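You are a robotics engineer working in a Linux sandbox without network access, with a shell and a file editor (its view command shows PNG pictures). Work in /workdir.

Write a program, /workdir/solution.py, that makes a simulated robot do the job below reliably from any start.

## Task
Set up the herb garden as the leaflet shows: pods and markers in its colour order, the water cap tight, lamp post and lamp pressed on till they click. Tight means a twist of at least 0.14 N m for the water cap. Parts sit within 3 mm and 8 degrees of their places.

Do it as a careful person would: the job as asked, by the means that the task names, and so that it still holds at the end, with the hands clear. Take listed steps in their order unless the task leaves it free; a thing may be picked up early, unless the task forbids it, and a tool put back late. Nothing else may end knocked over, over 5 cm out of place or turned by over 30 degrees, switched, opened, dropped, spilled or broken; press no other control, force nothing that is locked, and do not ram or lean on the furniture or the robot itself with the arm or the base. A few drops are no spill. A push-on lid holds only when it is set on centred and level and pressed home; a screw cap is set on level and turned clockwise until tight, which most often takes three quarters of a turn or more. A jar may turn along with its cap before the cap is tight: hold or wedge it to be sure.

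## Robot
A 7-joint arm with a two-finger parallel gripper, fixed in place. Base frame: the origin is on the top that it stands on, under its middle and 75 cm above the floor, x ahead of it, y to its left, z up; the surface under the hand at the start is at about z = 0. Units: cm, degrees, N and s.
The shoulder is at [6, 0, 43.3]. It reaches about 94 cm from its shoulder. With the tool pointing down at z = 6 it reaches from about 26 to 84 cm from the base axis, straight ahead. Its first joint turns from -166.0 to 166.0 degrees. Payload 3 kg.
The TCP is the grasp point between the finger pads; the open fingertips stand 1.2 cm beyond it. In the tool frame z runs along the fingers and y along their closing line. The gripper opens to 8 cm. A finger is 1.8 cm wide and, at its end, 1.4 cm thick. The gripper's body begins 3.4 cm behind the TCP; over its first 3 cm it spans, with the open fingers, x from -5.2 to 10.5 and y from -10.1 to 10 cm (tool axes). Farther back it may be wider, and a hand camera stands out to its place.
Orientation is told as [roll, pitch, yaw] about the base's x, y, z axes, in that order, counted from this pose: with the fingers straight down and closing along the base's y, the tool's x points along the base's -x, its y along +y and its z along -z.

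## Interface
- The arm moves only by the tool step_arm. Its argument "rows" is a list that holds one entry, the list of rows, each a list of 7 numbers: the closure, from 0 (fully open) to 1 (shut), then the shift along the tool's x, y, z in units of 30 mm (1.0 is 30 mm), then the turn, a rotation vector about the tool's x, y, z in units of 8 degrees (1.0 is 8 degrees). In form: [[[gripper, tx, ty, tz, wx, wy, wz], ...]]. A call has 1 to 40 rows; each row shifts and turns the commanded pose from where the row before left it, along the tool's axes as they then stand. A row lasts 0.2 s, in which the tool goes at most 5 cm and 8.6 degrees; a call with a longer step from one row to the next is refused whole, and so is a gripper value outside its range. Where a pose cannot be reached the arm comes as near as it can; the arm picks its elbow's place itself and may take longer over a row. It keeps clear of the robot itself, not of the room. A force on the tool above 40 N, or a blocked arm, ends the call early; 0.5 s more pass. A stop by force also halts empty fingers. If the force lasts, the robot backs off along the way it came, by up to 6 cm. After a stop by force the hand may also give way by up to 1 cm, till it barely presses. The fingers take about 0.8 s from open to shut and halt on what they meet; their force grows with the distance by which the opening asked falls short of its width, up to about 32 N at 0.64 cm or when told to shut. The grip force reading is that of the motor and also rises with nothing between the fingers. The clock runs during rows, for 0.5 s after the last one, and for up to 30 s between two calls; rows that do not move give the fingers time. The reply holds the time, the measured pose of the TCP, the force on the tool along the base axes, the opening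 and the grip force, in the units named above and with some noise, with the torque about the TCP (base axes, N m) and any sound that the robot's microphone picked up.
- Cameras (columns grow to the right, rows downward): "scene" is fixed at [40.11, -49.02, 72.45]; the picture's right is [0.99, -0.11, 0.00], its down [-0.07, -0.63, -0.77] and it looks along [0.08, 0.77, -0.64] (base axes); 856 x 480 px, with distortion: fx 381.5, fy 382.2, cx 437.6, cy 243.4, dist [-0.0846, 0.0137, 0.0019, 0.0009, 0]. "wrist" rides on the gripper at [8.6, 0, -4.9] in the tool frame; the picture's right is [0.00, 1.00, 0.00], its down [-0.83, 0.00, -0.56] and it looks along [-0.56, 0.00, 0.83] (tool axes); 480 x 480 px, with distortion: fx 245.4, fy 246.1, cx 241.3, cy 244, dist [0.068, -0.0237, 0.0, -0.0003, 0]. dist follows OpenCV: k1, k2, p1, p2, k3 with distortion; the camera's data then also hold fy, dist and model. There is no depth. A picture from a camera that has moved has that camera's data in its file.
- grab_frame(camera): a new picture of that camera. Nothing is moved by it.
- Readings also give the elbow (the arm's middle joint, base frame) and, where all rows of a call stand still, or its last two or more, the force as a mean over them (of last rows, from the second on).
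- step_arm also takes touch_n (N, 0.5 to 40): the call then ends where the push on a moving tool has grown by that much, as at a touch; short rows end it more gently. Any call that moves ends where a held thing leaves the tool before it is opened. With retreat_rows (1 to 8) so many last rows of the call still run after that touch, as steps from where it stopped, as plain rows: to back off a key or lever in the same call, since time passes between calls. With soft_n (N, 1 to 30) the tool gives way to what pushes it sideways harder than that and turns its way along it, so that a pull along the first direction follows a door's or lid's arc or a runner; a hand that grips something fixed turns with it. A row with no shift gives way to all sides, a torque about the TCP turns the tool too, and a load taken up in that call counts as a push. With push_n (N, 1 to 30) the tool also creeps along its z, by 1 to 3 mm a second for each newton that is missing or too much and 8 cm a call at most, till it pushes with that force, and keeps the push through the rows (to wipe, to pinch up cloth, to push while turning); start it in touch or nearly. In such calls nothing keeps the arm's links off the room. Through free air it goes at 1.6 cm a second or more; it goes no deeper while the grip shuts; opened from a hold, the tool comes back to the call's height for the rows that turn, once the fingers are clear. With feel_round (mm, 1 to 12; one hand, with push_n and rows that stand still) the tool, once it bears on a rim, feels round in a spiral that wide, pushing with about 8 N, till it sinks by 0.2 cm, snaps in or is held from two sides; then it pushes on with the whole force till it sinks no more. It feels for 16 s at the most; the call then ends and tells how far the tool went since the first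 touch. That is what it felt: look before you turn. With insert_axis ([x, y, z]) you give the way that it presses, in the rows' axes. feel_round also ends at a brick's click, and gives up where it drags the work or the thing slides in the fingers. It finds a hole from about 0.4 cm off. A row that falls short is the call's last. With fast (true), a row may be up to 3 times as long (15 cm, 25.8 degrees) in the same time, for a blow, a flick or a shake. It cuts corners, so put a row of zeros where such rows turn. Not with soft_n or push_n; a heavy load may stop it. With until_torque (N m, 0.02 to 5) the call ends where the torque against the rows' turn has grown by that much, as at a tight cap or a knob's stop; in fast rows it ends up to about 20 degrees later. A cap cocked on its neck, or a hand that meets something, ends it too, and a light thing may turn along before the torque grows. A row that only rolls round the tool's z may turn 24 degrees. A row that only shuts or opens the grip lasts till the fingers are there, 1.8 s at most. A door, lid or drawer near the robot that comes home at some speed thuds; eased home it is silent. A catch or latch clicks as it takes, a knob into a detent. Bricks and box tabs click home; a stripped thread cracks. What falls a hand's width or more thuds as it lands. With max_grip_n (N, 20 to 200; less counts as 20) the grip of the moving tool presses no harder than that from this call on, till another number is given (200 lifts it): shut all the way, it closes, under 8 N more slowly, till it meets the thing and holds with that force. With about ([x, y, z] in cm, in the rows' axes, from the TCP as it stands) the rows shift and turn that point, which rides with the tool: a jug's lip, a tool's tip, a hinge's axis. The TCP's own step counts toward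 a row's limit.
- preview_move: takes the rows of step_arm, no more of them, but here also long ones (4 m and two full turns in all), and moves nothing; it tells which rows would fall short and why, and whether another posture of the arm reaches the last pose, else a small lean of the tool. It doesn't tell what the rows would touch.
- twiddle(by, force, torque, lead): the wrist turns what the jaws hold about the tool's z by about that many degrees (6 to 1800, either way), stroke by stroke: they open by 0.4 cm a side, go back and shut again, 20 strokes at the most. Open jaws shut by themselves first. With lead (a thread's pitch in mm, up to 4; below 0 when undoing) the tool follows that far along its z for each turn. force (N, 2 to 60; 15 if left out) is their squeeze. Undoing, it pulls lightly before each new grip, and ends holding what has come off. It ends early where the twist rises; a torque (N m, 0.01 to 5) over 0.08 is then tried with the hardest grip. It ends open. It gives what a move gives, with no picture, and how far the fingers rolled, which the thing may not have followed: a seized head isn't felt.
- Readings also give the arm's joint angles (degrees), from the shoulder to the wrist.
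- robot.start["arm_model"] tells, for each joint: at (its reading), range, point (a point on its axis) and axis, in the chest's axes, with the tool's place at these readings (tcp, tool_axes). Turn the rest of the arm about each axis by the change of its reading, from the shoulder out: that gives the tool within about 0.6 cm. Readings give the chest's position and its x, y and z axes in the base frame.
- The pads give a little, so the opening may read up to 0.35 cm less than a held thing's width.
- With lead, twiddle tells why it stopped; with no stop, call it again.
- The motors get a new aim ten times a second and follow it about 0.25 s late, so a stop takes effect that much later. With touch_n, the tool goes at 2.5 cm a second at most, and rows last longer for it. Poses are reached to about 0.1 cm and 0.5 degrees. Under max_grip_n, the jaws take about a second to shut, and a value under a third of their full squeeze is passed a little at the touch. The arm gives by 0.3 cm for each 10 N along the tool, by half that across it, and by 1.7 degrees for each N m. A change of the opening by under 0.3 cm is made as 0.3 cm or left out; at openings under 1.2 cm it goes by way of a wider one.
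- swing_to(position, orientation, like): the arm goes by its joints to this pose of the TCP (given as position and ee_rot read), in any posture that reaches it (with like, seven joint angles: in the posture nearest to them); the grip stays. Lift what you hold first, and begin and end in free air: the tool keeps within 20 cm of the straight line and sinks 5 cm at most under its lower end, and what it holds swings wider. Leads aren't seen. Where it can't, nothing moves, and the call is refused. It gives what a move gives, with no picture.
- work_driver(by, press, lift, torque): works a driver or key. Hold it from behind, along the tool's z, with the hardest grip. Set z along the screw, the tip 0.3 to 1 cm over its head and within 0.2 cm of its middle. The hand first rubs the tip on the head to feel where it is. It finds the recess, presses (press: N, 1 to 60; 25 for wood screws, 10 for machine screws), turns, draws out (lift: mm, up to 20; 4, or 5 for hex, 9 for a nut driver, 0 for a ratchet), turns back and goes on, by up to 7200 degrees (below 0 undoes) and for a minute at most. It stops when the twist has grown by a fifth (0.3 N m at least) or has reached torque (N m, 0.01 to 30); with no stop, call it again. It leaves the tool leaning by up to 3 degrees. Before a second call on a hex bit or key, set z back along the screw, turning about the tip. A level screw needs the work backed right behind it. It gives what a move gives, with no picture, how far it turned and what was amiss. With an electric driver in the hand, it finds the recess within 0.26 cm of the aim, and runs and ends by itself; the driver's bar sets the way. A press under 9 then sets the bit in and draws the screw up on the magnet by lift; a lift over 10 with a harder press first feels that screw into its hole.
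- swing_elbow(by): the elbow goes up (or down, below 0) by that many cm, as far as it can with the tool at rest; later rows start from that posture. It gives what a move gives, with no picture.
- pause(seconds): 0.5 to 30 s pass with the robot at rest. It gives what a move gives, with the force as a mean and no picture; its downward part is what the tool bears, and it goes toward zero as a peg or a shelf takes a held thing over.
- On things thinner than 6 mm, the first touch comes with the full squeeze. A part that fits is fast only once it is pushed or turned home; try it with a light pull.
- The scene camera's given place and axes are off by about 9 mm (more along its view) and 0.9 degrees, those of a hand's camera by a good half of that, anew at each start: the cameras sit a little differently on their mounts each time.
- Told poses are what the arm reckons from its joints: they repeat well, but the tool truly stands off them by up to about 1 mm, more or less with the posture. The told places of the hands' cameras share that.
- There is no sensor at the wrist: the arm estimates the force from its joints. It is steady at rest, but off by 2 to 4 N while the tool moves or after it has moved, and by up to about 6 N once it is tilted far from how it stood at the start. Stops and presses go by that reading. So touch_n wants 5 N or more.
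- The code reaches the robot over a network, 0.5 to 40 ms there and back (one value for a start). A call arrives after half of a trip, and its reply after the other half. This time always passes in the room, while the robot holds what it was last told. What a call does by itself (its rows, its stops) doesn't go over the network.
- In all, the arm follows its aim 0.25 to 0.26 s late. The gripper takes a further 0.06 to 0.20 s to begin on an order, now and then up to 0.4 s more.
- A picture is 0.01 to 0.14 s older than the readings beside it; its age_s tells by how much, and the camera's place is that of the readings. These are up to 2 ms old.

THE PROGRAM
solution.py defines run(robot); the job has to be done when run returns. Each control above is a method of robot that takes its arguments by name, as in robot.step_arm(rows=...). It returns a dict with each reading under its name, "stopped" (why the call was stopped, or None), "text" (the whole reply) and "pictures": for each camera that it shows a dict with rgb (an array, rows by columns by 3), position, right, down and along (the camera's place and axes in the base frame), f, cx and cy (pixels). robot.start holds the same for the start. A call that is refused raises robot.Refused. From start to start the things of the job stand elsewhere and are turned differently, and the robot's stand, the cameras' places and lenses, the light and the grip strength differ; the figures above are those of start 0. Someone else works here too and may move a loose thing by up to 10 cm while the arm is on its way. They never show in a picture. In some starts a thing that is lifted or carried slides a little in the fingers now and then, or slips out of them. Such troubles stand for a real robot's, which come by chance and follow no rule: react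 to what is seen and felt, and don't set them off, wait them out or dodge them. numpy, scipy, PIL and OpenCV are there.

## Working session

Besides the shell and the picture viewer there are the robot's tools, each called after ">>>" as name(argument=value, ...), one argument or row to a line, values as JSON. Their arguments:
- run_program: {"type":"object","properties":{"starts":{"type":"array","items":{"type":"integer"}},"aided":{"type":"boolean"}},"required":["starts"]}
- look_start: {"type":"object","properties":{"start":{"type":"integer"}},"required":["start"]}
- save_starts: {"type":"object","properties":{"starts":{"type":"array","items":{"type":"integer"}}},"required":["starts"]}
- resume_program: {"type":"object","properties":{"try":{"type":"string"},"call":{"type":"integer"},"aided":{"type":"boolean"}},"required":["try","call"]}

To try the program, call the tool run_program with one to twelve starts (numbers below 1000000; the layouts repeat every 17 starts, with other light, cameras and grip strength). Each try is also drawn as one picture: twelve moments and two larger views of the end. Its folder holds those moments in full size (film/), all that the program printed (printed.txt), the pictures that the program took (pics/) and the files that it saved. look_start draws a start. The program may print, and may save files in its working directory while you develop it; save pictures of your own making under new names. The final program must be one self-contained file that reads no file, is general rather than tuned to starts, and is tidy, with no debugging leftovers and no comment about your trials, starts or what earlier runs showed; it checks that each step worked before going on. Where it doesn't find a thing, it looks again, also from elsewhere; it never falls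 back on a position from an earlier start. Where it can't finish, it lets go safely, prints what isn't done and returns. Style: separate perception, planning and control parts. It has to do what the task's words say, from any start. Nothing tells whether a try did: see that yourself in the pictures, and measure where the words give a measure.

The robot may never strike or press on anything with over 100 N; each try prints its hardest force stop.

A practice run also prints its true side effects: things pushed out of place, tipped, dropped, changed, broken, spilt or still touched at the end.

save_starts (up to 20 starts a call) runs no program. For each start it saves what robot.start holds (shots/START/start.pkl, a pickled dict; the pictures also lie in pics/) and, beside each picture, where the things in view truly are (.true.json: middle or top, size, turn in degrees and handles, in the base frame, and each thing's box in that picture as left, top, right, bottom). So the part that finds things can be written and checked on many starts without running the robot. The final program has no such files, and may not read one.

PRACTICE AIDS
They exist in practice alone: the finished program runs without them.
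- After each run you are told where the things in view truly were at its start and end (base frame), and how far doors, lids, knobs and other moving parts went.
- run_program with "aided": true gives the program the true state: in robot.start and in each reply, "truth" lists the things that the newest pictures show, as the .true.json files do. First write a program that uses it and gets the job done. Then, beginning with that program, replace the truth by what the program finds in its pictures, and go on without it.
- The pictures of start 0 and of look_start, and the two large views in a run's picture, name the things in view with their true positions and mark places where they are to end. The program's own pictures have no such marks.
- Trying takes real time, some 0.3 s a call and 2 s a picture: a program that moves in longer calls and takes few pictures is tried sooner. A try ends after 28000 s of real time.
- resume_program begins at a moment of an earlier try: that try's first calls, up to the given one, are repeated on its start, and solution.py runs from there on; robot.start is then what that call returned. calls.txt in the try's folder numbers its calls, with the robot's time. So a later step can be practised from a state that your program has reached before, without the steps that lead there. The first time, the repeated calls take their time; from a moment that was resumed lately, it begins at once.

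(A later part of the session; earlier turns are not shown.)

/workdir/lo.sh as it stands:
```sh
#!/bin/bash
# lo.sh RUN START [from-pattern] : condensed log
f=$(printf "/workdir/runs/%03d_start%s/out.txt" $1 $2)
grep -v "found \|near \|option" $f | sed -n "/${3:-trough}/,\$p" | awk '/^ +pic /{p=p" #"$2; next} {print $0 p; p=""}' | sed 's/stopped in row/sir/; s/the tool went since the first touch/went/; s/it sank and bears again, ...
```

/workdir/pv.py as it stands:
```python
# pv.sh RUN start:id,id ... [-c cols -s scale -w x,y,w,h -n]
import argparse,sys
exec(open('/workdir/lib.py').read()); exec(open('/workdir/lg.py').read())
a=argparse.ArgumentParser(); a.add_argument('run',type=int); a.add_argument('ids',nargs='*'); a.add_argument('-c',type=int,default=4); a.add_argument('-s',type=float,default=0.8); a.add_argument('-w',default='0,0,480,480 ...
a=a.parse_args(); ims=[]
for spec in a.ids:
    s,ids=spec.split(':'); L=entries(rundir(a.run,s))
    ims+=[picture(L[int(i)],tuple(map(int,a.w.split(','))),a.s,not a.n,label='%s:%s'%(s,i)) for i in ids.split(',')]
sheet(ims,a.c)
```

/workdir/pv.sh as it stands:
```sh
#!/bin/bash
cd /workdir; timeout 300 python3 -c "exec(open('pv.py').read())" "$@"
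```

```bash
cd /workdir && for s in 42 116 115 102 117 108; do echo "--- $s"; W=170 N=48 ./lo.sh 26 $s "post top" | grep -v "track\|inspect\|no way"; done
```

```text
--- 42
 post top [40.43 23.99 22.65] was [40.41 24.07 22.7 ] [ 0.28 0.08 -0.01] Match(share=(0.73), visible=(125.0), views=2)
 == 1311 s (real 2045) lamp [24.45 13.67 2.5 ] seat score -4.4 width 4.90
 access p=[24.45 13.67 4.35] yaw 180 pitch 30 roll 0 leg [0. 2.9 4.8] [ 112. 29. -49. 161. -151. 14. 41.]
 access p=[40.44 23.98 23.95] yaw 180 pitch 30 roll -0 leg [0. 0. 5.1] [ 127. 28. -94. 135. -154. -24. 17.]
 locate lamp [-0.05 -0.02 0. ] [0. 0. 0.06] 0.67 123 / 0.67 123 #123
 locate lamp [-0.02 -0. 0. ] [ 0. 0. -0.01] 0.60 241 / 0.50 118 #124
 gripped 4.79 [ 0.1 -1.4 0.8]
 held: staying 0.57 slid 0.67 foot [-0.06 -0.05 -0.14] turn [-0.34 3.17 -0.3 ] stayed [-0.01 0. 0. ] #125
 1351.5 [40.48 23.97 25.76] F [-0.7, 0.4, 0.2] gap 4.79 ['sir 10: TOUCH']
 lowered 1.79 of 1.90
 1357.1 [40.29 24.04 24.09] F [-0.5, -1.0, -1.9] gap 4.79 ['went: [-0.17, 0.07, -1.66]', 'sir 3: SANK']
 felt 0.12 off [-0.11 0.04 0.12]
 seated lamp [-0.19 -0.04 -0.04] 0.86 28
 access p=[40.44 23.98 24.65] yaw 45 pitch -0 roll 0 leg [0. 0. 5.1] [ 78. -17. -44. 150. -16. 43. 2.]
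 1377.8 [40.45 23.97 24.9 ] F [-0.7, -0.9, 0.6] gap 0.0 ['sir 18: TOUCH']
 touched [40.45 23.97 24.9 ] [-0.7 -0.9 0.6]
 1381.4 [40.6 24.06 24.76] F [-7.6, -5.5, 20.4] gap 0.0 ['heard: snap']
 pressed [40.6 24.06 24.76] [-7.6 -5.5 20.4] 1
 seated lamp [0.12 0.09 0.02] 0.57 20
 refused [125.1 32.7 -61.8 147.4 29.4 84.5 -20.9] [ 130.69 87.34 -107.27 163.15 68.75 95.47 -52. ]
The herb garden is set up.
end 1398 s, real 2177 s
--- 116
 post top [40.87 19.41 22.64] was [40.8 19.64 22.7 ] [0.55 0.06 0.78] Match(share=(0.64), visible=(128.0), views=2)
 == 1281 s (real 1954) lamp [24.39 8.61 2.5 ] station score -5.4 width 4.90
 access p=[25.26 8.61 4.65] yaw -0 pitch -0 roll 0 leg [0. 0. 5.6] [ 29. 18. 7. 159. 148. -4. -112.]
 access p=[20.43 39.71 4.7 ] yaw -0 pitch -0 roll 0 leg [ 0. -2.9 4.8] [ 56. 37. 18. 122. 154. -25. -85.]
 locate lamp [0.16 0.04 0. ] [0. 0. 0.08] 0.82 151 / 0.82 151 #120
 locate lamp [ 0.01 -0.02 0. ] [ 0. 0. -0.] 0.76 279 / 0.67 129 #121
 gripped 4.73 [0.4 0.8 0.2]
 held: staying 0.64 slid 0.65 foot [ 0.16 -0.02 -0.11] turn [ 0.1 -1.58 -0.07] stayed [ 0. -0.01 -0. ] #122
 1319.5 [20.52 39.71 4.63] F [2.1, 1.2, 0.3] gap 4.73 ['sir 15: TOUCH']
 lowered -0.05 of 0.00
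 == 1325 s (real 2003) lamp [19.57 39.71 2.55] seat score 0.5 width 4.00
 access p=[19.57 39.86 3.5 ] yaw 90 pitch -0 roll 0 leg [0. 0. 5.6] [124. 35. -41. 143. 67. 24. -67.]
 access p=[40.87 19.55 23.04] yaw 91 pitch -1 roll 0 leg [0. 0. 5.1] [-11. -18. 43. 154. 20. 41. -76.]
 locate lamp [-0.04 -0.21 0. ] [0. 0. 0.19] 0.70 123 / 0.70 123 #123
 locate lamp [-0.01 0.01 0. ] [ 0. 0. -0.02] 0.70 240 / 0.66 118 #124
 gripped 3.98 [ 0.7 1.6 -1.2]
 held: staying 0.66 slid 0.64 foot [-0. 0.03 0.03] turn [ 0.08 -0.27 0.15] stayed [-0. 0.01 0. ] #125
 1356.8 [40.93 19.56 24.85] F [0.8, 1.4, -2.3] gap 3.98 ['sir 9: TOUCH']
 lowered 1.78 of 1.90
 1360.0 [40.94 19.55 23.3 ] F [1.6, 1.2, -0.5] gap 3.98 ['went: [-0.02, -0.01, -1.52]', 'sir 3: SANK']
 felt 0.23 off [ 0.07 -0.02 0.23]
 seated lamp [-0.02 0.09 0.07] 0.53 29
 access p=[40.87 19.39 24.64] yaw 46 pitch -0 roll 0 leg [0. 0. 5.1] [ 72. -22. -45. 153. -21. 44. -1.]
 1378.3 [40.84 19.37 24.89] F [1.0, 0.2, 0.6] gap 0.0 ['sir 19: TOUCH']
 touched [40.84 19.37 24.89] [1. 0.2 0.6]
 1384.8 [40.87 19.41 24.78] F [-5.0, -4.2, 23.8] gap 0.0 ['heard: snap']
 pressed [40.87 19.41 24.78] [-5. -4.2 23.8] 1
 seated lamp [0.04 0.1 0.02] 0.65 18
 refused [ 123.2 85.7 -107.9 164.1 67.6 93.7 -51.3] [ 138.93 84.46 -102.63 148.73 72.4 94.83 -52. ] #128
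 preview [ 123.2 85.7 -107.9 164.1 67.6 93.7 -51.3] would fall short: row 10, 11, 12, 13, 14 (row 10: the arm would meet the robot's body; short by 1.5 cm and 2.0 degrees
--- 115
 post top [40.69 24.49 22.67] was [40.74 24.67 22.7 ] [ 0.33 0.58 -179.44] Match(share=(0.55), visible=(120.0), views=2)
 == 1278 s (real 1963) lamp [24.43 13.74 2.5 ] seat score -6.1 width 4.90
 access p=[25.3 13.74 4.65] yaw -0 pitch -0 roll 0 leg [1.6 1.1 2. ] [124. 49. -54. 162. 110. 41. -34.]
 access p=[39.82 24.47 24.27] yaw -179 pitch 0 roll -0 leg [0. 0. 5.1] [ -5. -16. 42. 151. 17. 42. -157.]
 locate lamp [ 0.12 -0.01 0. ] [0. 0. 0.09] 0.74 130 / 0.74 130 #115
 locate lamp [0.01 0.01 0. ] [ 0. 0. -0.07] 0.66 257 / 0.55 127 #116
 gripped 4.73 [-1.3 -1.7 0.5]
 refused [-50.3 -54.9 123.6 163.2 111.4 47.1 -31.2] [-33.53 -28.48 102.96 159.5 65.39 48.37 -28. ]
 held: staying 0.49 slid 0.63 foot [-0.12 0.02 -0.09] turn [-0.03 3.14 -0.48] stayed [ 0. 0. -0.] #117
 1313.7 [39.84 24.54 25.97] F [-0.7, -2.3, 1.5] gap 4.73 ['sir 9: TOUCH']
 lowered 1.69 of 1.90
 1317.6 [39.76 24.47 24.41] F [0.0, -1.2, -3.1] gap 4.73 ['went: [-0.08, -0.09, -1.55]', 'sir 3: SANK']
 felt 0.13 off [-0.09 -0.03 0.13]
 seated lamp [-0.17 -0. -0.04] 0.89 28
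 access p=[40.69 24.48 24.67] yaw 46 pitch -0 roll 0 leg [0. 0. 5.1] [ -6. -16. 43. 149. 16. 43. -22.]
 1334.9 [40.75 24.53 24.88] F [0.8, -2.9, -1.6] gap 0.0 ['sir 18: TOUCH']
 touched [40.75 24.53 24.88] [ 0.8 -2.9 -1.6]
 1339.3 [40.8 24.57 24.77] F [-4.1, -5.3, 18.0] gap 0.0 ['heard: snap']
 pressed [40.8 24.57 24.77] [-4.1 -5.3 18. ] 1
 seated lamp [0.06 0.01 0.01] 0.52 19
The herb garden is set up.
end 1350 s, real 2070 s
--- 102
 post top [40.72 19.4 22.66] was [40.84 19.64 22.7 ] [ 0.49 -0.22 0.62] Match(share=(0.62), visible=(126.0), views=2)
 == 1350 s (real 2146) lamp [24.43 8.72 2.5 ] station score -5.3 width 4.90
 access p=[25.3 8.72 4.65] yaw -0 pitch -0 roll 0 leg [0. 0. 5.6] [ 29. 18. 7. 158. 148. -4. -112.]
 access p=[ 43.46 -18.23 4.7 ] yaw -90 pitch -0 roll 0 leg [0. 0. 5.6] [-38. 38. 17. 117. 157. -28. -94.]
 locate lamp [0.28 0.07 0. ] [0. 0. 0.12] 0.83 149 / 0.83 149 #126
 locate lamp [0.01 0.01 0. ] [0. 0. 0.] 0.80 275 / 0.75 127 #127
 gripped 4.71 [ 0.2 -1.7 0.3]
 held: staying 0.56 slid 0.59 foot [ 0.08 0.03 -0. ] turn [-0.07 -1.17 -0.08] stayed [0.01 0. 0.01] #128
 1384.7 [20.53 39.71 4.72] F [0.2, -0.6, 1.7] gap 4.71 ['sir 14: TOUCH']
 lowered -0.07 of 0.00
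 == 1390 s (real 2194) lamp [19.58 39.69 2.55] seat score 0.5 width 4.00
 access p=[19.58 39.83 3.5 ] yaw 90 pitch -0 roll 0 leg [0. 0. 5.6] [124. 35. -41. 143. 67. 24. -67.]
 access p=[40.72 19.54 23.06] yaw 91 pitch -0 roll -0 leg [0. 0. 5.1] [-12. -19. 43. 154. 20. 41. -76.]
 locate lamp [-0.13 -0.04 0. ] [0. 0. 0.59] 0.73 127 / 0.73 127 #129
 locate lamp [0.01 0.24 0. ] [0. 0. 0.02] 0.64 246 / 0.61 119 #130
 gripped 3.97 [-1. -0.2 1.5]
 held: staying 0.54 slid 0.71 foot [ 0.01 -0.21 0.2 ] turn [-0.02 -0.09 -0.11] stayed [ 0. -0. -0.] #131
 1416.0 [40.73 19.65 24.83] F [-1.1, -2.1, 1.0] gap 3.97 ['sir 10: TOUCH']
 lowered 1.75 of 1.90
 1419.9 [40.69 19.71 23.29] F [-0.2, -2.2, -0.2] gap 3.97 ['went: [-0.05, 0.08, -1.54]', 'sir 3: SANK']
 felt 0.21 off [-0.04 0.09 0.21]
 seated lamp [-0.07 0.02 0.08] 0.57 32
 access p=[40.71 19.39 24.66] yaw 46 pitch -0 roll 0 leg [0. 0. 5.1] [ 70. -22. -43. 154. -21. 44. -1.]
 1435.0 [40.77 19.43 24.94] F [0.0, -1.7, 1.2] gap 0.0 ['sir 17: TOUCH']
 touched [40.77 19.43 24.94] [ 0. -1.7 1.2]
 1441.7 [40.81 19.46 24.81] F [-5.4, -4.1, 24.5] gap 0.0 ['heard: snap']
 pressed [40.81 19.46 24.81] [-5.4 -4.1 24.5] 1
 seated lamp [0.05 0.06 0. ] 0.54 20
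 refused [ 123.3 85.8 -107.9 164.1 67.8 93.7 -51.3] [ 138.85 84.47 -102.61 148.69 72.42 94.84 -52. ] #134
 preview [ 123.3 85.8 -107.9 164.1 67.8 93.7 -51.3] would fall short: row 9, 10, 11, 12, 13, 14 (row 9: the arm would meet the robot's body; short by 0.6 cm and 1.0 degre
--- 117
 post top [40.3 19.38 22.67] was [40.43 19.64 22.7 ] [ 0.3 0.74 -178.98] Match(share=(0.66), visible=(121.5), views=2)
 == 1258 s (real 2000) lamp [24.36 8.68 2.5 ] station score -6.8 width 4.90
 access p=[22.91 8.68 4.65] yaw -0 pitch 12 roll 0 leg [ 0.6 -0. 5.6] [ 0. 27. 27. 152. 156. -16. -130.]
 access p=[ 44.82 -18.78 4.7 ] yaw 90 pitch 12 roll 0 leg [0. 0. 5.6] [-13. 37. -2. 118. 155. -24. 98.]
 locate lamp [0.17 0.19 0. ] [ 0. 0. -0.05] 0.88 148 / 0.88 148 #116
 locate lamp [-0.01 -0.03 0. ] [0. 0. 0.04] 0.76 267 / 0.62 119 #117
 1280.1 [23.07 8.86 5.04] F [-1.1, -0.7, 0.9] gap 6.27 ['the forearm leant on something, up to 16 N', 'sir 10: TOUCH']
1280 s: the fingers met something on their way down
 1281.8 [23.05 8.89 6.62] F [-1.5, -0.4, -0.1] gap 6.27 ['the forearm leant on something, up to 6 N']
 == 1284 s (real 2032) lamp [24.52 8.84 2.5 ] station score -6.9 width 4.90
 access p=[25.1 8.84 4.65] yaw 180 pitch 21 roll 0 leg [0. 0. 5.6] [ 17. 16. -2. 161. -152. 1. -13.]
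 access p=[ 44.82 -17.91 4.7 ] yaw 90 pitch 21 roll 0 leg [0. 0. 5.6] [ 23. 46. -45. 121. -152. -21. 53.]
 locate lamp [-0.18 -0.14 0. ] [0. 0. 0.05] 0.68 148 / 0.68 148 #118
 locate lamp [0.01 0.01 0. ] [0. 0. 0.08] 0.58 268 / 0.46 121 #119
 gripped 4.73 [ 2.9 0.1 -1.3]
 held: staying 0.48 slid 0.70 foot [-0.02 0.12 -0.22] turn [ 0.18 0.85 -0.51] stayed [ 0. -0.01 -0.01] #120
 1332.8 [ 44.88 -17.9 4.83] F [2.4, 0.0, -0.1] gap 4.73 ['sir 14: TOUCH']
 lowered 0.00 of 0.00
 == 1338 s (real 2104) lamp [ 44.82 -17.34 2.55] seat score 0.3 width 4.90
 access p=[ 44.82 -17.34 4.1 ] yaw 90 pitch -0 roll 0 leg [0. 0. 5.6] [-78. 35. 42. 143. -66. 25. -67.]
 access p=[40.3 19.37 23.67] yaw 1 pitch -0 roll 0 leg [0. 0. 5.1] [ 71. -21. -44. 155. -21. 42. 44.]
 locate lamp [ 0.51 -0.07 0. ] [ 0. 0. -0.23] 0.73 152 / 0.73 152 #121
 locate lamp [-0. -0. 0.] [ 0. 0. -0.04] 0.67 270 / 0.57 118 #122
 gripped 4.76 [ 0. -1.3 0.8]
 held: staying 0.40 slid 0.59 foot [ 0.18 0.01 -0.09] turn [-0.04 4.3 0.15] stayed [-0.01 0.01 -0.01] #123
 1374.9 [40.31 19.33 25.45] F [1.8, -0.8, 1.0] gap 4.76 ['sir 9: TOUCH']
 lowered 1.80 of 1.90
 1383.9 [40.41 19.86 23.8 ] F [1.0, -1.0, 2.0] gap 4.76 ['went: [0.08, 0.51, -1.65]', 'sir 3: SANK']
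 felt 0.15 off [0.1 0.46 0.15]
 seated lamp [ 0.03 0.1 -0. ] 0.52 28
 access p=[40.29 19.36 24.67] yaw 46 pitch -0 roll 0 leg [0. 0. 5.1] [-13. -23. 45. 154. 23. 45. -34.]
 1402.8 [40.29 19.39 24.88] F [0.0, -1.0, 2.0] gap 0.0 ['sir 19: TOUCH']
 touched [40.29 19.39 24.88] [ 0. -1. 2.]
 1407.8 [40.32 19.42 24.72] F [-4.8, -1.8, 21.5] gap 0.0 ['heard: snap']
 pressed [40.32 19.42 24.72] [-4.8 -1.8 21.5] 1
 seated lamp [-0.09 0.5 0.04] 0.51 19
 refused [-46.6 36.4 98.9 150. -22.3 86.1 15. ] [-104.02 88.27 107.67 164.34 -68.56 96.12 52. ]
--- 108
 post top [40.59 24.78 22.69] was [40.73 24.8 22.7 ] [ 0.32 0.08 -179.55] Match(share=(0.73), visible=(120.0), views=2)
 == 1524 s (real 2280) lamp [24.35 13.86 2.5 ] seat score -6.1 width 4.90
 access p=[25.22 13.86 4.65] yaw -0 pitch -0 roll 0 leg [1.6 1.2 2. ] [124. 48. -54. 162. 110. 40. -34.]
 access p=[39.72 24.77 24.29] yaw -180 pitch 0 roll -0 leg [0. 0. 5.1] [ 75. -16. -40. 150. -15. 42. -133.]
 locate lamp [ 0.28 -0.04 0. ] [0. 0. 0.2] 0.76 131 / 0.76 131 #135
 locate lamp [0.01 0.02 0. ] [ 0. 0. -0.08] 0.70 258 / 0.63 127 #136
 gripped 4.75 [0.2 1.5 1. ]
1545 s: the lamp did not go in
 1560.9 [26.82 14.99 6.69] F [-0.1, 1.7, -0.2] gap 4.75 ['sir 7: TOUCH']
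Not done: lamp
end 1565 s, real 2337 s
```

```bash
cd /workdir && for s in 112 111; do echo "--- $s"; W=170 N=60 ./lo.sh 26 $s "post top" | grep -v "track\|inspect"; done; ./pv.sh 26 106:115,116,117,120 35:115,116 -c 3
```

```text
--- 112
 post top [40.77 19.43 22.69] was [40.98 19.56 22.7 ] [ 0.15 -0.23 -0.72] Match(share=(0.48), visible=(128.5), views=1)
 == 1273 s (real 2122) lamp [24.41 8.61 2.5 ] station score -5.4 width 4.90
 access p=[25.28 8.61 4.65] yaw -0 pitch -0 roll 0 leg [0. 0. 5.6] [ 29. 18. 7. 159. 148. -4. -112.]
 access p=[20.73 39.76 4.7 ] yaw -0 pitch -0 roll 0 leg [ 0. -2.9 4.8] [ 57. 37. 17. 121. 156. -25. -88.]
 locate lamp [-0.09 -0.23 0. ] [0. 0. 0.13] 0.86 152 / 0.86 152 #111
 locate lamp [0.02 0.03 0. ] [0. 0. 0.] 0.77 278 / 0.65 126 #112
 gripped 4.72 [-2.9 -1.6 3.8]
 1302.6 [25.26 8.39 6.66] F [-0.4, -1.9, -2.4] gap 0.0 ['sir 7: the held thing left the tool']
1303 s: the lamp slipped out of the fingers
 missing []
 == 1314 s (real 2178) lamp [24.54 8.32 2.5 ] station score -5.4 width 4.90
 access p=[25.41 8.33 4.65] yaw 0 pitch -0 roll 0 leg [0. 0. 5.6] [ 29. 18. 7. 159. 147. -4. -112.]
 access p=[20.73 39.76 4.7 ] yaw -0 pitch -0 roll 0 leg [ 0. -2.9 4.8] [ 57. 37. 17. 121. 156. -25. -88.]
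 locate lamp [0.05 0.03 0. ] [0. 0. 0.08] 0.85 152 / 0.85 152 #116
 locate lamp [ 0.01 -0.02 0. ] [0. 0. 0.02] 0.78 279 / 0.68 127 #117
 1325.4 [25.47 8.35 6.69] F [-0.8, -2.3, 0.8] gap 6.3 ['sir 2: TOUCH']
1325 s: the fingers met something on their way down
 == 1327 s (real 2200) lamp [24.59 8.33 2.5 ] station score -5.7 width 4.90
 access p=[23.15 8.32 4.35] yaw 0 pitch 12 roll 0 leg [0.6 0. 5.6] [ -1. 27. 28. 152. 152. -16. -127.]
 access p=[ 44.83 -18.92 4.4 ] yaw 90 pitch 12 roll 0 leg [0. 0. 5.6] [-13. 37. -3. 118. 154. -24. 98.]
 locate lamp [-0.01 0.02 0. ] [ 0. 0. -0.09] 0.87 149 / 0.87 149 #118
 locate lamp [ 0. -0.01 0. ] [0. 0. 0.03] 0.78 268 / 0.65 119 #119
 1335.5 [23.15 8.32 5.22] F [-1.3, -3.4, -1.5] gap 6.3 ['the forearm leant on something, up to 17 N', 'sir 8: TOUCH']
1336 s: the fingers met something on their way down
 1336.8 [23.19 8.35 6.33] F [-3.2, -2.4, -1.9] gap 6.3 ['the forearm leant on something, up to 14 N']
 == 1339 s (real 2223) lamp [24.59 8.34 2.5 ] station score -7.7 width 4.90
 access p=[25.46 8.34 4.65] yaw -180 pitch 18 roll 0 leg [0. 0. 5.6] [ 15. 16. -2. 160. -151. 0. -16.]
 access p=[ 44.83 -18.34 4.7 ] yaw 90 pitch 18 roll 0 leg [0. 0. 5.6] [ 18. 44. -42. 120. -152. -22. 50.]
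 locate lamp [-0.11 0.03 0. ] [ 0. 0. -0.09] 0.60 146 / 0.60 146 #120
 locate lamp [0.01 0.03 0. ] [0. 0. 0.02] 0.56 241 / 0.50 97 #121
 gripped 4.75 [-3.9 -3.5 3.9]
 held: staying 0.36 slid 0.66 foot [-0.05 0.26 -0.35] turn [-0.13 0.81 -0.72] stayed [ 0. -0.01 -0.01] #122
 1381.6 [ 44.82 -18.35 4.61] F [-3.2, -2.1, -0.2] gap 4.75 ['sir 13: TOUCH']
 lowered -0.06 of 0.00
 == 1387 s (real 2278) lamp [ 44.83 -17.47 2.55] seat score 0.5 width 4.90
 access p=[ 44.83 -17.47 4.1 ] yaw -90 pitch -0 roll 0 leg [0. 0. 5.6] [ 27. 33. -40. 143. 64. 23. 20.]
 access p=[40.76 19.42 23.69] yaw -1 pitch -0 roll 0 leg [0. 0. 5.1] [ 69. -19. -42. 154. -19. 42. 44.]
 locate lamp [ 0.03 -0.11 0. ] [ 0. 0. -0.25] 0.78 151 / 0.78 151 #123
 locate lamp [0.01 0. 0. ] [ 0. 0. -0.03] 0.71 269 / 0.61 118 #124
 gripped 4.78 [-1.4 -2.5 1.4]
 1411.4 [ 46.69 -15.19 15.41] F [-1.5, -1.5, -1.7] gap 0.0 ['stopped: the held thing left the tool']
1411 s: the lamp slipped out of the fingers
 missing []
 == 1422 s (real 2315) lamp [ 45.82 -16.72 2.5 ] seat score 0.5 width 4.90
 access p=[ 45.82 -16.72 4.05] yaw -92 pitch -0 roll 0 leg [0. 0. 5.6] [ 30. 35. -41. 142. 65. 25. 23.]
 access p=[40.76 19.42 23.69] yaw -1 pitch -0 roll 0 leg [0. 0. 5.1] [ 69. -19. -42. 154. -19. 42. 44.]
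 locate lamp [-0. -0.05 0. ] [0. 0. 0.01] 0.77 151 / 0.77 151 #128
 locate lamp [0.02 0. 0. ] [ 0. 0. -0.02] 0.70 271 / 0.60 119 #129
 gripped 4.78 [-2.6 -1. -1. ]
 held: staying 0.43 slid 0.57 foot [ 0.26 -0.03 -0.12] turn [ 0.22 4.31 -0.1 ] stayed [-0.01 -0. -0. ] #130
 1448.1 [40.78 19.44 25.52] F [0.2, -2.0, 0.3] gap 4.78 ['sir 9: TOUCH']
 lowered 1.77 of 1.90
 1455.0 [40.7 19.07 23.87] F [-1.4, -2.7, 1.9] gap 4.78 ['went: [-0.08, -0.36, -1.66]', 'sir 3: SANK']
 felt 0.12 off [-0.07 -0.36 0.12]
 seated lamp [-0.03 -0.39 -0.07] 0.86 28
--- 111
 post top [40.48 19.53 22.66] was [40.75 19.7 22.7 ] [ 0.36 -0.52 1.41] Match(share=(0.64), visible=(121.0), views=2)
 == 1454 s (real 2280) lamp [24.43 8.82 2.5 ] station score -5.4 width 4.90
 access p=[25.29 8.82 4.65] yaw -0 pitch -0 roll 0 leg [0. 0. 5.6] [ 29. 18. 7. 158. 148. -4. -112.]
 access p=[ 43.65 -18.15 4.7 ] yaw -90 pitch -0 roll 0 leg [0. 2.9 4.8] [-34. 38. 17. 119. 155. -26. -88.]
 locate lamp [0.13 0. 0. ] [0. 0. 0.03] 0.84 151 / 0.84 151 #144
 locate lamp [-0. 0. 0.] [0. 0. 0.02] 0.79 279 / 0.73 127 #145
 1477.0 [25.38 8.83 6.69] F [-1.1, -1.2, -0.5] gap 6.3 ['sir 2: TOUCH']
1477 s: the fingers met something on their way down
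 == 1479 s (real 2315) lamp [24.55 8.83 2.5 ] station score -5.7 width 4.90
 access p=[23.11 8.83 4.35] yaw 0 pitch 12 roll 0 leg [0. 0. 5.6] [ 2. 27. 26. 152. 156. -15. -130.]
 access p=[ 43.65 -18.73 4.4 ] yaw 90 pitch 12 roll 0 leg [0. 0. 5.6] [-14. 36. -2. 121. 152. -22. 101.]
 locate lamp [0. 0.01 0. ] [0. 0. 0.02] 0.87 147 / 0.87 147 #146
 locate lamp [-0. -0.02 0. ] [0. 0. 0.] 0.78 266 / 0.65 118 #147
 1487.3 [23.04 8.78 4.77] F [-0.5, 0.1, -0.8] gap 6.3 ['the forearm leant on something, up to 8 N', 'sir 10: TOUCH']
1487 s: the fingers met something on their way down
 1489.0 [23.22 8.93 6.31] F [-1.1, 0.3, -2.5] gap 6.3 ['the forearm leant on something, up to 8 N']
 == 1491 s (real 2331) lamp [24.55 8.82 2.5 ] station score -7.0 width 4.90
 access p=[25.13 8.82 4.65] yaw -180 pitch 21 roll 0 leg [0. 0. 5.6] [ 17. 16. -2. 161. -152. 1. -13.]
 access p=[ 43.65 -17.86 4.7 ] yaw 90 pitch 21 roll 0 leg [0. 0. 5.6] [ 24. 45. -46. 123. -149. -20. 50.]
1491 s: no way to [25.1 8.8 4.6]
 == 1491 s (real 2333) lamp [24.55 8.82 2.5 ] station score -8.3 width 4.90
 access p=[22.53 8.82 4.35] yaw -180 pitch 15 roll 0 leg [2.2 1.2 5. ] [ 16. 19. -0. 160. -148. 2. -16.]
 access p=[ 43.65 -15.26 4.4 ] yaw 90 pitch 15 roll 0 leg [0. 0. 5.6] [ 18. 41. -40. 124. -151. -21. 50.]
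1491 s: no way to [22.5 8.8 4.4]
 == 1491 s (real 2333) lamp [24.55 8.82 2.5 ] station score -8.3 width 4.90
 access p=[25.42 8.82 4.65] yaw 0 pitch -0 roll 0 leg [0. 0. 5.6] [ 29. 18. 7. 158. 148. -4. -112.]
 access p=[ 43.65 -18.15 4.7 ] yaw -90 pitch -0 roll 0 leg [0. 2.9 4.8] [-34. 38. 17. 119. 155. -26. -88.]
 locate lamp [-0.01 -0.02 0. ] [0. 0. 0.01] 0.86 149 / 0.86 149 #148
 1499.7 [25.41 8.86 6.69] F [-1.7, -0.7, 0.1] gap 6.3 ['sir 10: TOUCH']
1500 s: the hand met something on its way down
 == 1504 s (real 2346) lamp [24.54 8.8 2.5 ] station score -8.6 width 4.90
 access p=[23.1 8.8 4.35] yaw 0 pitch 12 roll 0 leg [0.6 0. 5.6] [ 1. 27. 26. 151. 156. -16. -130.]
 access p=[ 43.65 -18.73 4.4 ] yaw 90 pitch 12 roll 0 leg [0. 0. 5.6] [-14. 36. -2. 121. 152. -22. 101.]
 locate lamp [-0.01 0.02 0. ] [ 0. 0. -0.04] 0.86 148 / 0.86 148 #149
 locate lamp [ 0.01 -0.01 0. ] [ 0. 0. -0.01] 0.77 267 / 0.63 119 #150
 1512.4 [23.02 8.7 4.58] F [-0.1, 0.7, 0.5] gap 6.3 ['the forearm leant on something, up to 9 N', 'sir 10: TOUCH']
1512 s: the fingers met something on their way down
 1514.1 [23.15 8.89 6.42] F [-2.2, -0.2, -2.6] gap 6.3 ['the forearm leant on something, up to 10 N']
 == 1516 s (real 2366) lamp [24.54 8.81 2.5 ] station score -10.0 width 4.90
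 access p=[25.11 8.81 4.65] yaw 180 pitch 21 roll 0 leg [0. 0. 5.6] [ 17. 16. -2. 161. -152. 1. -13.]
 access p=[ 43.65 -17.86 4.7 ] yaw 90 pitch 21 roll 0 leg [0. 0. 5.6] [ 24. 45. -46. 123. -149. -20. 50.]
 locate lamp [-0.15 0.02 0. ] [0. 0. 0.03] 0.70 148 / 0.70 148 #151
 locate lamp [ 0. -0.02 0. ] [0. 0. 0.05] 0.64 269 / 0.56 120 #152
 gripped 4.76 [-1.4 -1.3 0. ]
 held: staying 0.57 slid 0.70 foot [-0.01 0.29 -0.27] turn [-0. -0.44 -0.32] stayed [-0. 0.01 0. ] #153
 1558.6 [ 43.69 -17.79 4.64] F [-0.6, -0.2, -1.5] gap 4.76 ['sir 13: TOUCH']
 lowered -0.03 of 0.00
 == 1564 s (real 2468) lamp [ 43.65 -17.28 2.55] seat score 0.5 width 4.90
 access p=[ 43.65 -17.28 4.1 ] yaw -90 pitch -0 roll 0 leg [0. 0. 5.6] [ 30. 34. -43. 144. 68. 24. 17.]
 access p=[40.47 19.53 23.66] yaw 1 pitch -1 roll 0 leg [0. 0. 5.1] [ 72. -21. -44. 155. -22. 42. 44.]
 locate lamp [ 0.06 -0.09 0. ] [0. 0. 0.1] 0.79 150 / 0.79 150 #154
 locate lamp [0.02 0. 0. ] [0. 0. 0.] 0.73 268 / 0.63 118 #155
 gripped 4.76 [-0.5 -0.2 0.4]
 held: staying 0.50 slid 0.52 foot [ 0.29 0.03 -0.17] turn [ 0.03 -0.98 -0.09] stayed [ 0. -0. 0.] #156
 1599.0 [40.45 19.57 25.38] F [-1.0, -0.5, -0.2] gap 4.76 ['sir 10: TOUCH']
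 lowered 1.74 of 1.90
 1602.4 [40.46 19.59 23.81] F [-0.9, 0.3, 0.5] gap 4.76 ['went: [0.01, 0.05, -1.53]', 'sir 3: SANK']
 felt 0.17 off [0. 0.05 0.17]
```

View /workdir/tmp/m.png

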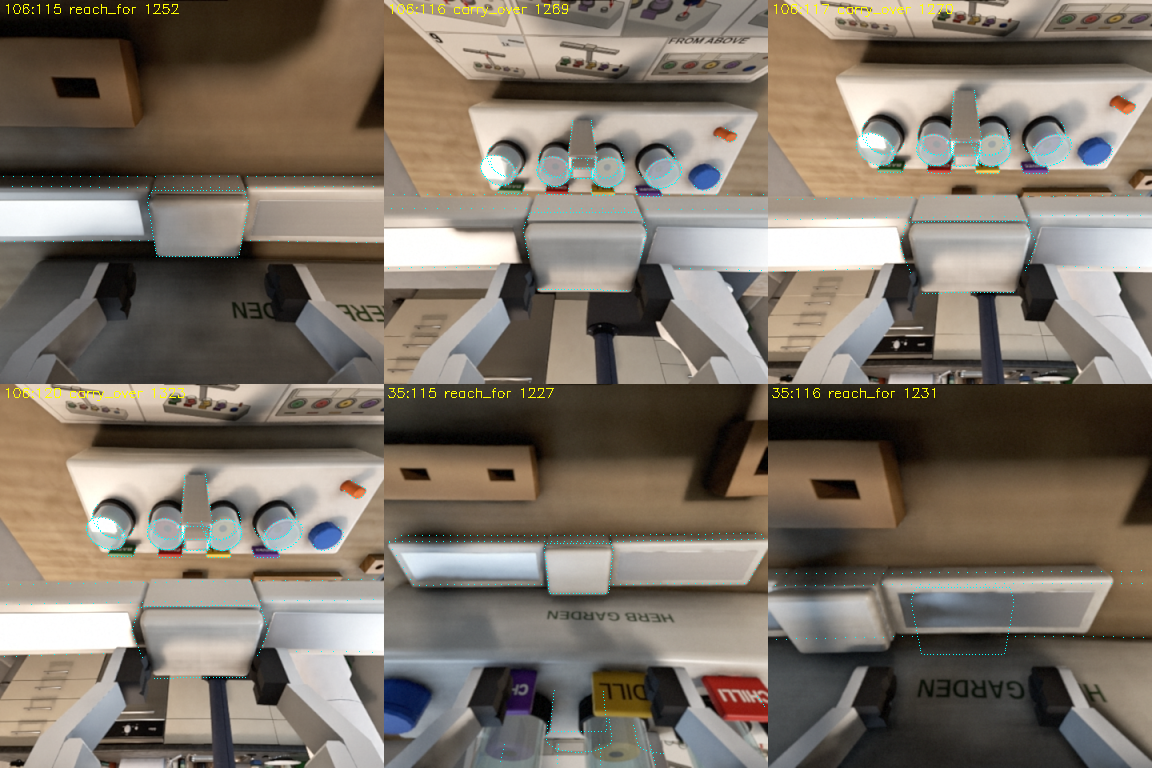

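```bash
cd /workdir && grep -n -B3 -A1 -E "passed its limit|blocked" runs/026_start{35,108,102}/out.txt | grep -v "pic " | cut -c1-220 | sed 's/runs.026_//'; echo; grep -c "leant" runs/026*/out.txt | tr '\n' ' '; echo; W=200 N=50 ./lo.sh 26 113 "==.*water cap"
```

```text
start35/out.txt-470-      turned 400.0 False [33.6   0.83 11.54] [  8.9  19.4 -23.3 164.2 -74.8  -8.   61.7]
start35/out.txt-471-        1082.8 [33.19  0.9  11.37] F [1.0, 1.2, -0.5] gap 5.4 ['fingers rolled: 400.0', 'strokes: 4']
start35/out.txt-472-      turned 800.0 False [33.52  0.86 11.18] [ -3.4  17.2   8.5 172.5  13.5  -9.8  32.8]
start35/out.txt:473:        1100.1 [33.4   0.81 10.84] F [-0.2, 1.4, 0.4] gap 5.04 ['stopped: the force on the tool passed its limit at 40 N (the readings are from after the stop)', 'fingers rolled: 89.0', 'stro
start35/out.txt-474-      turned 889.0 False [33.53  0.85 11.14] [ -7.9  18.4  18.5 170.9  34.3 -10.3  64.9]
--
start108/out.txt-616-     access p=[40.73 24.8  23.9 ] yaw 45 pitch -0 roll 0 leg [0.  0.  4.1] [ -4. -13.  41. 149.  13.  42. -19.]
start108/out.txt-617-        1508.8 [40.75 24.81 23.95] F [-1.4, -0.8, 0.2] gap 0.0 ['stopped in row 25: TOUCH']
start108/out.txt-618-      touched [40.75 24.81 23.95] [-1.4 -0.8  0.2]
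start108/out.txt:619:        1513.2 [40.8  24.84 23.84] F [-1.1, -1.7, 0.1] gap 0.2 ['heard: snap', 'stopped in row 1: the force on the tool passed its limit at 40 N (the readings are from after the stop)']
start108/out.txt-620-      pressed [40.8  24.84 23.84] [-1.1 -1.7  0.1] 1
--
start102/out.txt-279-      entered -0.25 -0.92 [-0.8  0.   0.8] ((0.50), (0.21))
start102/out.txt-280-      wedged -0.04 -0.92 [-0.3 -1.4  0.6] ((0.29), (0.15))
start102/out.txt-281-      gripped 3.5 [0.1 1.4 1. ]
start102/out.txt:282:        634.4 [ 17.83 -10.83   6.8 ] F [-0.4, 0.0, 0.6] gap 2.88 ['stopped in row 5: the force on the tool passed its limit at 40 N (the readings are from after the stop)']
start102/out.txt-283-634 s: the yellow marker has shifted in the fingers

runs/026_start102/out.txt:0 runs/026_start106/out.txt:0 runs/026_start108/out.txt:1 runs/026_start111/out.txt:4 runs/026_start112/out.txt:2 runs/026_start113/out.txt:0 runs/026_start115/out.txt:0 runs/026_start116/out.txt:0 runs/026_start117/out.txt:2 runs/026_start35/out.txt:0 runs/026_start42/out.txt:0 
 == 1061 s (real 1561) water cap [17.48 11.22 2.1 ] seat score -6.0 width 3.60
 access p=[17.48 11.22 3.25] yaw -10 pitch 30 roll 0 leg [4.9 4.7 6.8] [117. 41. -66. 162. 78. 65. -16.]
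 access p=[33.82 0.99 11.7 ] yaw -40 pitch 30 roll 0 leg [0. 0. 5.6] [-110. 81. 80. 155. -65. 81. 80.]
 locate water cap [0.03 0.06 0. ] [0. 0. 0.] 0.71 27 / 0.71 27 #106
 locate water cap [-0. -0. 0.] [0. 0. 0.] 0.71 27 / 0.00 0 #107
 gripped 3.46 [-2.1 1.1 3.6]
 held: staying 0.93 slid 0.94 foot [0.03 0.04 0.05] turn [-0.18 0.24 -0.15] stayed [0.05 0.02 0.01] #108
 track [ 0.05 -0.03] -0.19 0.79 11
 1102.4 [33.76 0.93 11.61] F [-0.8, 0.9, 3.7] gap 3.46 ['sir 16: TOUCH']
 lowered -0.02 of 0.50
 track [0. 0.] -0.20 0.00 0 #109
 seated water cap [-0.02 -0. 0. ] 0.90 28
 access p=[33.82 0.99 11.8 ] yaw 40 pitch -0 roll 0 leg [0. 0. 5.6] [ 40. 15. -46. 148. -152. -24. 110.]
 locate water cap [-0.05 -0.05 0. ] [0. 0. 0.] 0.89 27 / 0.89 27 #110
 locate water cap [-0.02 0. 0. ] [0. 0. 0.] 0.93 66 / 0.92 39 #111
 1157.4 [33.95 0.94 11.5 ] F [-2.1, 1.3, 0.4] gap 5.4 ['fingers rolled: 400.0', 'strokes: 3']
 turned 400.0 False [33.67 0.91 11.39] [ 21.9 24.4 -35. 158.8 -93.4 -13.6 83.3]
 1226.2 [34.06 0.88 11.04] F [-2.0, 1.8, 0.6] gap 5.4 ['fingers rolled: 400.0', 'strokes: 8']
 turned 800.0 False [33.65 1. 11.1 ] [ 16.6 22.3 -29.8 162.7 -78. -11.2 46.3]
 1242.7 [33.8 0.74 10.87] F [-0.7, 1.4, 0.7] gap 5.4 ['stopped: the force on the tool passed its limit at 40 N (the readings are from after the stop)', 'fingers rolled: 87.0', 'strokes: 3']
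 turned 887.0 False [33.65 1. 10.91] [ 13.2 20. -23.3 167.9 -51.5 -9.8 59.2]
 1254.8 [33.46 0.74 10.94] F [-3.2, 4.8, 0.4] gap 3.5 ['stopped: the force on the tool passed its limit at 40 N (the readings are from after the stop)', 'fingers rolled: 1.0', 'strokes: 1']
 1255.3 [33.56 0.73 10.82] F [0.5, 0.5, 2.2] gap 4.48 ['sir 1: the force on the tool passed its limit at 40 N (the readings are from after the stop)']
 turned 888.0 False [33.69 0.97 10.89] [ 13.2 20. -22.9 168.2 -49.5 -10. 60.1]
 1260.4 [33.59 0.66 10.84] F [-0.9, 0.5, 2.2] gap 5.32 ['stopped: the force on the tool passed its limit at 40 N (the readings are from after the stop)', 'fingers rolled: 1.0', 'strokes: 1']
 turned 889.0 False [33.59 0.95 10.99] [ 15. 20. -24. 169. -46.5 -10.9 61.5]
 1266.6 [33.56 0.63 10.82] F [-1.2, 0.8, -0.1] gap 5.43 ['stopped: the force on the tool passed its limit at 40 N (the readings are from after the stop)', 'fingers rolled: 1.0', 'strokes: 1']
 turned 890.0 False [33.63 0.98 10.96] [ 14.6 19.8 -23.2 169.2 -44.9 -10.7 61.9]
 1272.7 [33.64 0.74 10.86] F [-0.9, 2.7, 1.8] gap 4.52 ['stopped: the force on the tool passed its limit at 40 N (the readings are from after the stop)', 'fingers rolled: 1.0', 'strokes: 1']
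 turned 891.0 False [33.66 0.93 10.95] [ 14.2 19.7 -22.6 169.4 -43.1 -10.6 62.7]
 1278.7 [33.59 0.7 10.89] F [3.0, 1.0, 0.1] gap 5.43 ['stopped: the force on the tool passed its limit at 40 N (the readings are from after the stop)', 'fingers rolled: 1.0', 'strokes: 1']
 turned 892.0 False [33.67 0.98 10.89] [ 13.7 19.6 -21.5 169.6 -41. -10.5 64.1]
 1290.0 [33.49 0.72 10.92] F [-1.2, 6.7, -3.7] gap 3.5 ['stopped: the force on the tool passed its limit at 40 N (the readings are from after the stop)', 'fingers rolled: 1.0', 'strokes: 1']
 1290.6 [33.56 0.75 10.81] F [-0.2, 3.9, 0.7] gap 4.48 ['sir 1: the force on the tool passed its limit at 40 N (the readings are from after the stop)']
 turned 893.0 False [33.7 0.95 10.89] [ 13.2 19.6 -21. 169.6 -40.2 -10.5 63.7]
 1299.2 [33.72 1. 15.48] F [-2.2, 2.3, 0.3] gap 5.21 ["out of reach, approached as far as the arm can: row 3 (row 3: the arm would meet the robot's body; short by 0.5 cm and 0.0 degrees)"]
 track [0. 0.] -0.20 0.00 0 #112
 seated water cap [-0.43 0.11 -0. ] 0.12 34
1300 s: the water cap is not seen in its place
 track [-0.28 -0.19] -0.26 0.30 102 #113 #114 #115
 claim water cap [-0.51 -0.09 -0.39] Match(share=(0.95), visible=(102.0), views=3)
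 tumbled water cap (array([33.23, 0.93, 10.03]), array([-0.09, 0.04, -0.99])) Match(share=(0.95), visible=(102.0), views=3) []
 missing []
 == 1312 s (real 2056) water cap [33.23 0.93 10.03] station score -3.5 width 3.61
 access p=[33.24 0.83 11.42] yaw 30 pitch -2 roll 2 leg [0. 0. 5.6] [ -46. 16. 53. 149. 152. -22. -178.]
 access p=[19.78 39.35 3.71] yaw 100 pitch -9 roll 3 leg [0. 0. 5.6] [ 47. 37. 27. 123. 150. -19. -184.]
 locate water cap [-0.12 -0.06 0. ] [0. 0. 0.] 0.77 47 / 0.77 47 #116
 locate water cap [-0.06 -0.03 0. ] [0. 0. 0.] 0.72 112 / 0.74 65 #117
 gripped 3.46 [1.1 0.1 0.7]
 1344.0 [33.16 0.75 16.2 ] F [-1.3, 0.5, -0.7] gap 0.0 ['sir 4: the held thing left the tool']
```

```bash
cd /workdir && for s in 35 42 108 116 106 115 102 111 112 117; do echo "--- $s"; W=150 ./lo.sh 26 $s "==.*water cap" | sed '/lamp post/,$d' | grep -E "==|lowered|felt|turned|seated|held|^[0-9]" | tr '\n' ';' | sed 's/water cap//g; s/held: //' | cut -c1-900; echo; done
```

```text
--- 35
 == 957 s (real 1358)  [17.52 11.18 2.1 ] seat score -5.7 width 3.60; staying 0.95 slid 0.95 foot [ 0.04 -0.05 -0.04] turn [0.05 0.69 0.05] stayed [ 0.02 -0.04 -0. ] #103; lowered -0.08 of 0.50; seated  [-0.03 0. -0. ] 0.90 26; turned 400.0 False [33.6 0.83 11.54] [ 8.9 19.4 -23.3 164.2 -74.8 -8. 61.7]; turned 800.0 False [33.52 0.86 11.18] [ -3.4 17.2 8.5 172.5 13.5 -9.8 32.8]; turned 889.0 False [33.53 0.85 11.14] [ -7.9 18.4 18.5 170.9 34.3 -10.3 64.9]; turned 891.0 True [33.55 0.89 11.16] [ -7.5 18.4 18.4 170.6 35.7 -10. 66.1]; seated  [-0.39 -0.12 -0.07] 0.89 26;

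--- 42
 == 1093 s (real 1681)  [17.57 16.2 2.1 ] seat score -5.3 width 3.60; staying 0.95 slid 0.95 foot [ 0.07 -0.04 -0.03] turn [-0.08 0.87 -0.04] stayed [ 0.06 -0.04 -0. ] #111; lowered -0.04 of 0.50; seated  [ 0.03 -0.06 0.01] 0.91 29; turned 400.0 False [33.1 5.84 11.39] [ 6. 24.9 15.9 147.4 141.8 -10.6 59.4]; turned 800.0 False [33.12 5.76 11.06] [ 7.5 25.6 13.8 146.5 144.7 -10.3 96. ]; turned 886.0 True [33.05 5.82 11.02] [ 21.2 20.7 8.4 158.8 97.8 -3. 6.3]; seated  [ 0. -0.1 -0.03] 0.86 27;

--- 108
 == 1298 s (real 1902)  [17.43 16.34 2.1 ] seat score -5.4 width 3.60; staying 0.90 slid 0.90 foot [0.07 0.05 0.02] turn [-0.42 0.9 -0.28] stayed [0.07 0.03 0. ] #123; lowered -0.02 of 0.50; seated  [ 0.02 -0.02 0.03] 0.90 26; turned 400.0 False [33.75 6.4 11.47] [ 3.6 25.6 20.6 147.3 133.8 -12.4 68.2]; turned 800.0 False [33.67 6.44 11.07] [ 7.4 26.5 14.6 144.8 145.5 -11.7 95. ]; turned 886.0 True [33.71 6.41 11.14] [ -5.9 25.9 33.7 155.9 98.4 -14.4 3.7]; seated  [-0.21 0.08 -0.02] 0.87 26;

--- 116
 == 1043 s (real 1505)  [17.49 11.13 2.1 ] seat score -5.8 width 3.60; staying 0.94 slid 0.94 foot [ 0.05 -0.07 -0.08] turn [ 0.12 -0.73 0.1 ] stayed [ 0. -0.04 -0. ] #108; lowered -0.04 of 0.50; seated  [ 0.02 -0.01 -0.01] 0.89 25; turned 400.0 False [33.75 1.19 11.43] [ 31.3 27.5 -42.7 158.5 -92. -18.1 84.9]; turned 800.0 False [33.71 1.15 11.08] [ 11.5 23.4 -24.4 156. -104.4 -9.5 -45.2]; turned 888.0 True [33.72 1.15 11.08] [ 20.3 23.7 -33. 161.5 -82.1 -12.9 -25.9]; seated  [ 0.07 -0.25 -0.07] 0.87 30;

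--- 106
 == 1013 s (real 1442)  [17.46 16.26 2.1 ] seat score -5.0 width 3.60; staying 0.94 slid 0.94 foot [ 0.01 -0. -0.02] turn [-0.03 0.98 -0.02] stayed [ 0.01 -0. -0. ] #102; lowered -0.08 of 0.50; seated  [-0.02 0.02 -0.01] 0.90 27; turned 400.0 False [33.43 6.06 11.46] [ 4.8 25. 19.2 148.2 133.7 -11.5 68.1]; turned 800.0 False [33.58 6. 11.12] [ 5.1 26.2 16.9 146. 141.3 -11.6 98.8]; turned 910.0 True [33.5 6.07 11.05] [ -2.7 23.9 30.4 158.9 90.1 -11.7 37.1]; seated  [-0.14 -0.07 -0.03] 0.89 26;

--- 115
 == 1034 s (real 1527)  [17.5 16.23 2.1 ] seat score -5.1 width 3.60; staying 0.92 slid 0.92 foot [-0.02 0.08 -0.02] turn [-0.14 0.88 -0.15] stayed [-0.03 0.08 -0. ] #103; lowered 0.02 of 0.50; seated  [ 0.06 -0.05 -0. ] 0.90 27; turned 400.0 False [33.67 6.07 11.43] [ 2.9 25.7 20.6 147.4 134.3 -12.3 67.1]; turned 800.0 False [33.68 5.98 11.12] [ 6.6 25.9 15.2 146. 142.3 -11. 97.9]; turned 910.0 True [33.59 6.03 11. ] [ -6.7 25.4 33.8 157.7 92.7 -13.7 32.7]; seated  [-0.16 -0.21 -0.04] 0.83 26;

--- 102
 == 1092 s (real 1665)  [17.56 11.24 2.1 ] seat score -5.9 width 3.60; staying 0.92 slid 0.93 foot [0. 0.07 0.03] turn [-0.24 0.93 -0.18] stayed [0.01 0.05 0. ] #114; lowered -0.03 of 0.50; seated  [-0. 0.04 0.01] 0.91 29; turned 400.0 False [33.95 1.05 11.54] [ 29.8 26.9 -41.9 158.4 -92.1 -17.7 83.7]; turned 800.0 False [33.81 1.05 11.19] [ 14.9 21.1 -27.5 164. -72.2 -9.8 41. ]; turned 897.0 True [33.89 1.08 11.16] [ 12.5 18.7 -20.4 169.4 -41.7 -9.3 59.5]; seated  [-0.33 -0.23 -0.07] 0.90 34;

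--- 111
 == 1173 s (real 1789)  [17.52 11.32 2.1 ] seat score -5.1 width 3.60; staying 0.94 slid 0.94 foot [-0.06 0.14 -0.01] turn [-0.25 1.33 -0.19] stayed [-0.06 0.13 -0. ] #122; lowered -0.00 of 0.50; seated  [ 0.04 -0.05 0.01] 0.90 28; turned 400.0 False [33.82 1.1 11.5 ] [ 31.1 27.6 -43. 158.5 -91.9 -18.6 83.4]; turned 800.0 False [33.81 1.17 11.15] [ -9.4 20.3 25.6 166.5 60.1 -10.2 26.3]; turned 887.0 True [33.8 1.13 11.14] [-14.9 23.8 32.5 160.2 86.7 -12.6 61.3]; seated  [-0.68 -0.02 -0.04] 0.89 26;

--- 112
 == 1029 s (real 1654)  [17.52 11.08 2.1 ] seat score -5.7 width 3.60; staying 0.93 slid 0.94 foot [-0.05 -0.01 0.05] turn [0.16 0.45 0.12] stayed [-0.02 -0.02 0.01] #99; lowered -0.01 of 0.50; seated  [ 0.01 -0.03 0.02] 0.90 27; turned 400.0 False [33.71 0.99 11.39] [ 25.8 25.7 -38.5 158.8 -92.1 -15.8 83. ]; turned 789.0 False [33.8 0.97 11.09] [ 11.3 18.8 -19.1 169.9 -38.3 -9.9 60.9]; turned 876.0 True [33.73 1.08 11.04] [ 0.2 17.4 4.1 172.2 7.6 -9.6 72.8]; seated  [-0.42 -0.37 -0.08] 0.84 34;

--- 117
 == 1017 s (real 1553)  [17.43 11.2 2.1 ] seat score -5.9 width 3.60; staying 0.93 slid 0.93 foot [-0.03 0.02 0. ] turn [-0.02 1.03 -0. ] stayed [-0.02 0.02 -0. ] #104; lowered -0.03 of 0.50; seated  [ 0.01 -0.04 0.01] 0.90 27; turned 400.0 False [33.54 0.93 11.39] [ 9.2 16.9 -14.1 171.9 -25.9 -9.3 20. ]; turned 800.0 False [33.49 1.04 11.12] [ -1.7 17.3 7.3 172.5 12.8 -9.9 32. ]; turned 886.0 True [33.51 1.04 11.01] [ -6.4 18.1 14.4 171.8 23.8 -10.3 51.4]; seated  [-0.23 -0.11 -0.03] 0.84 26;
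```

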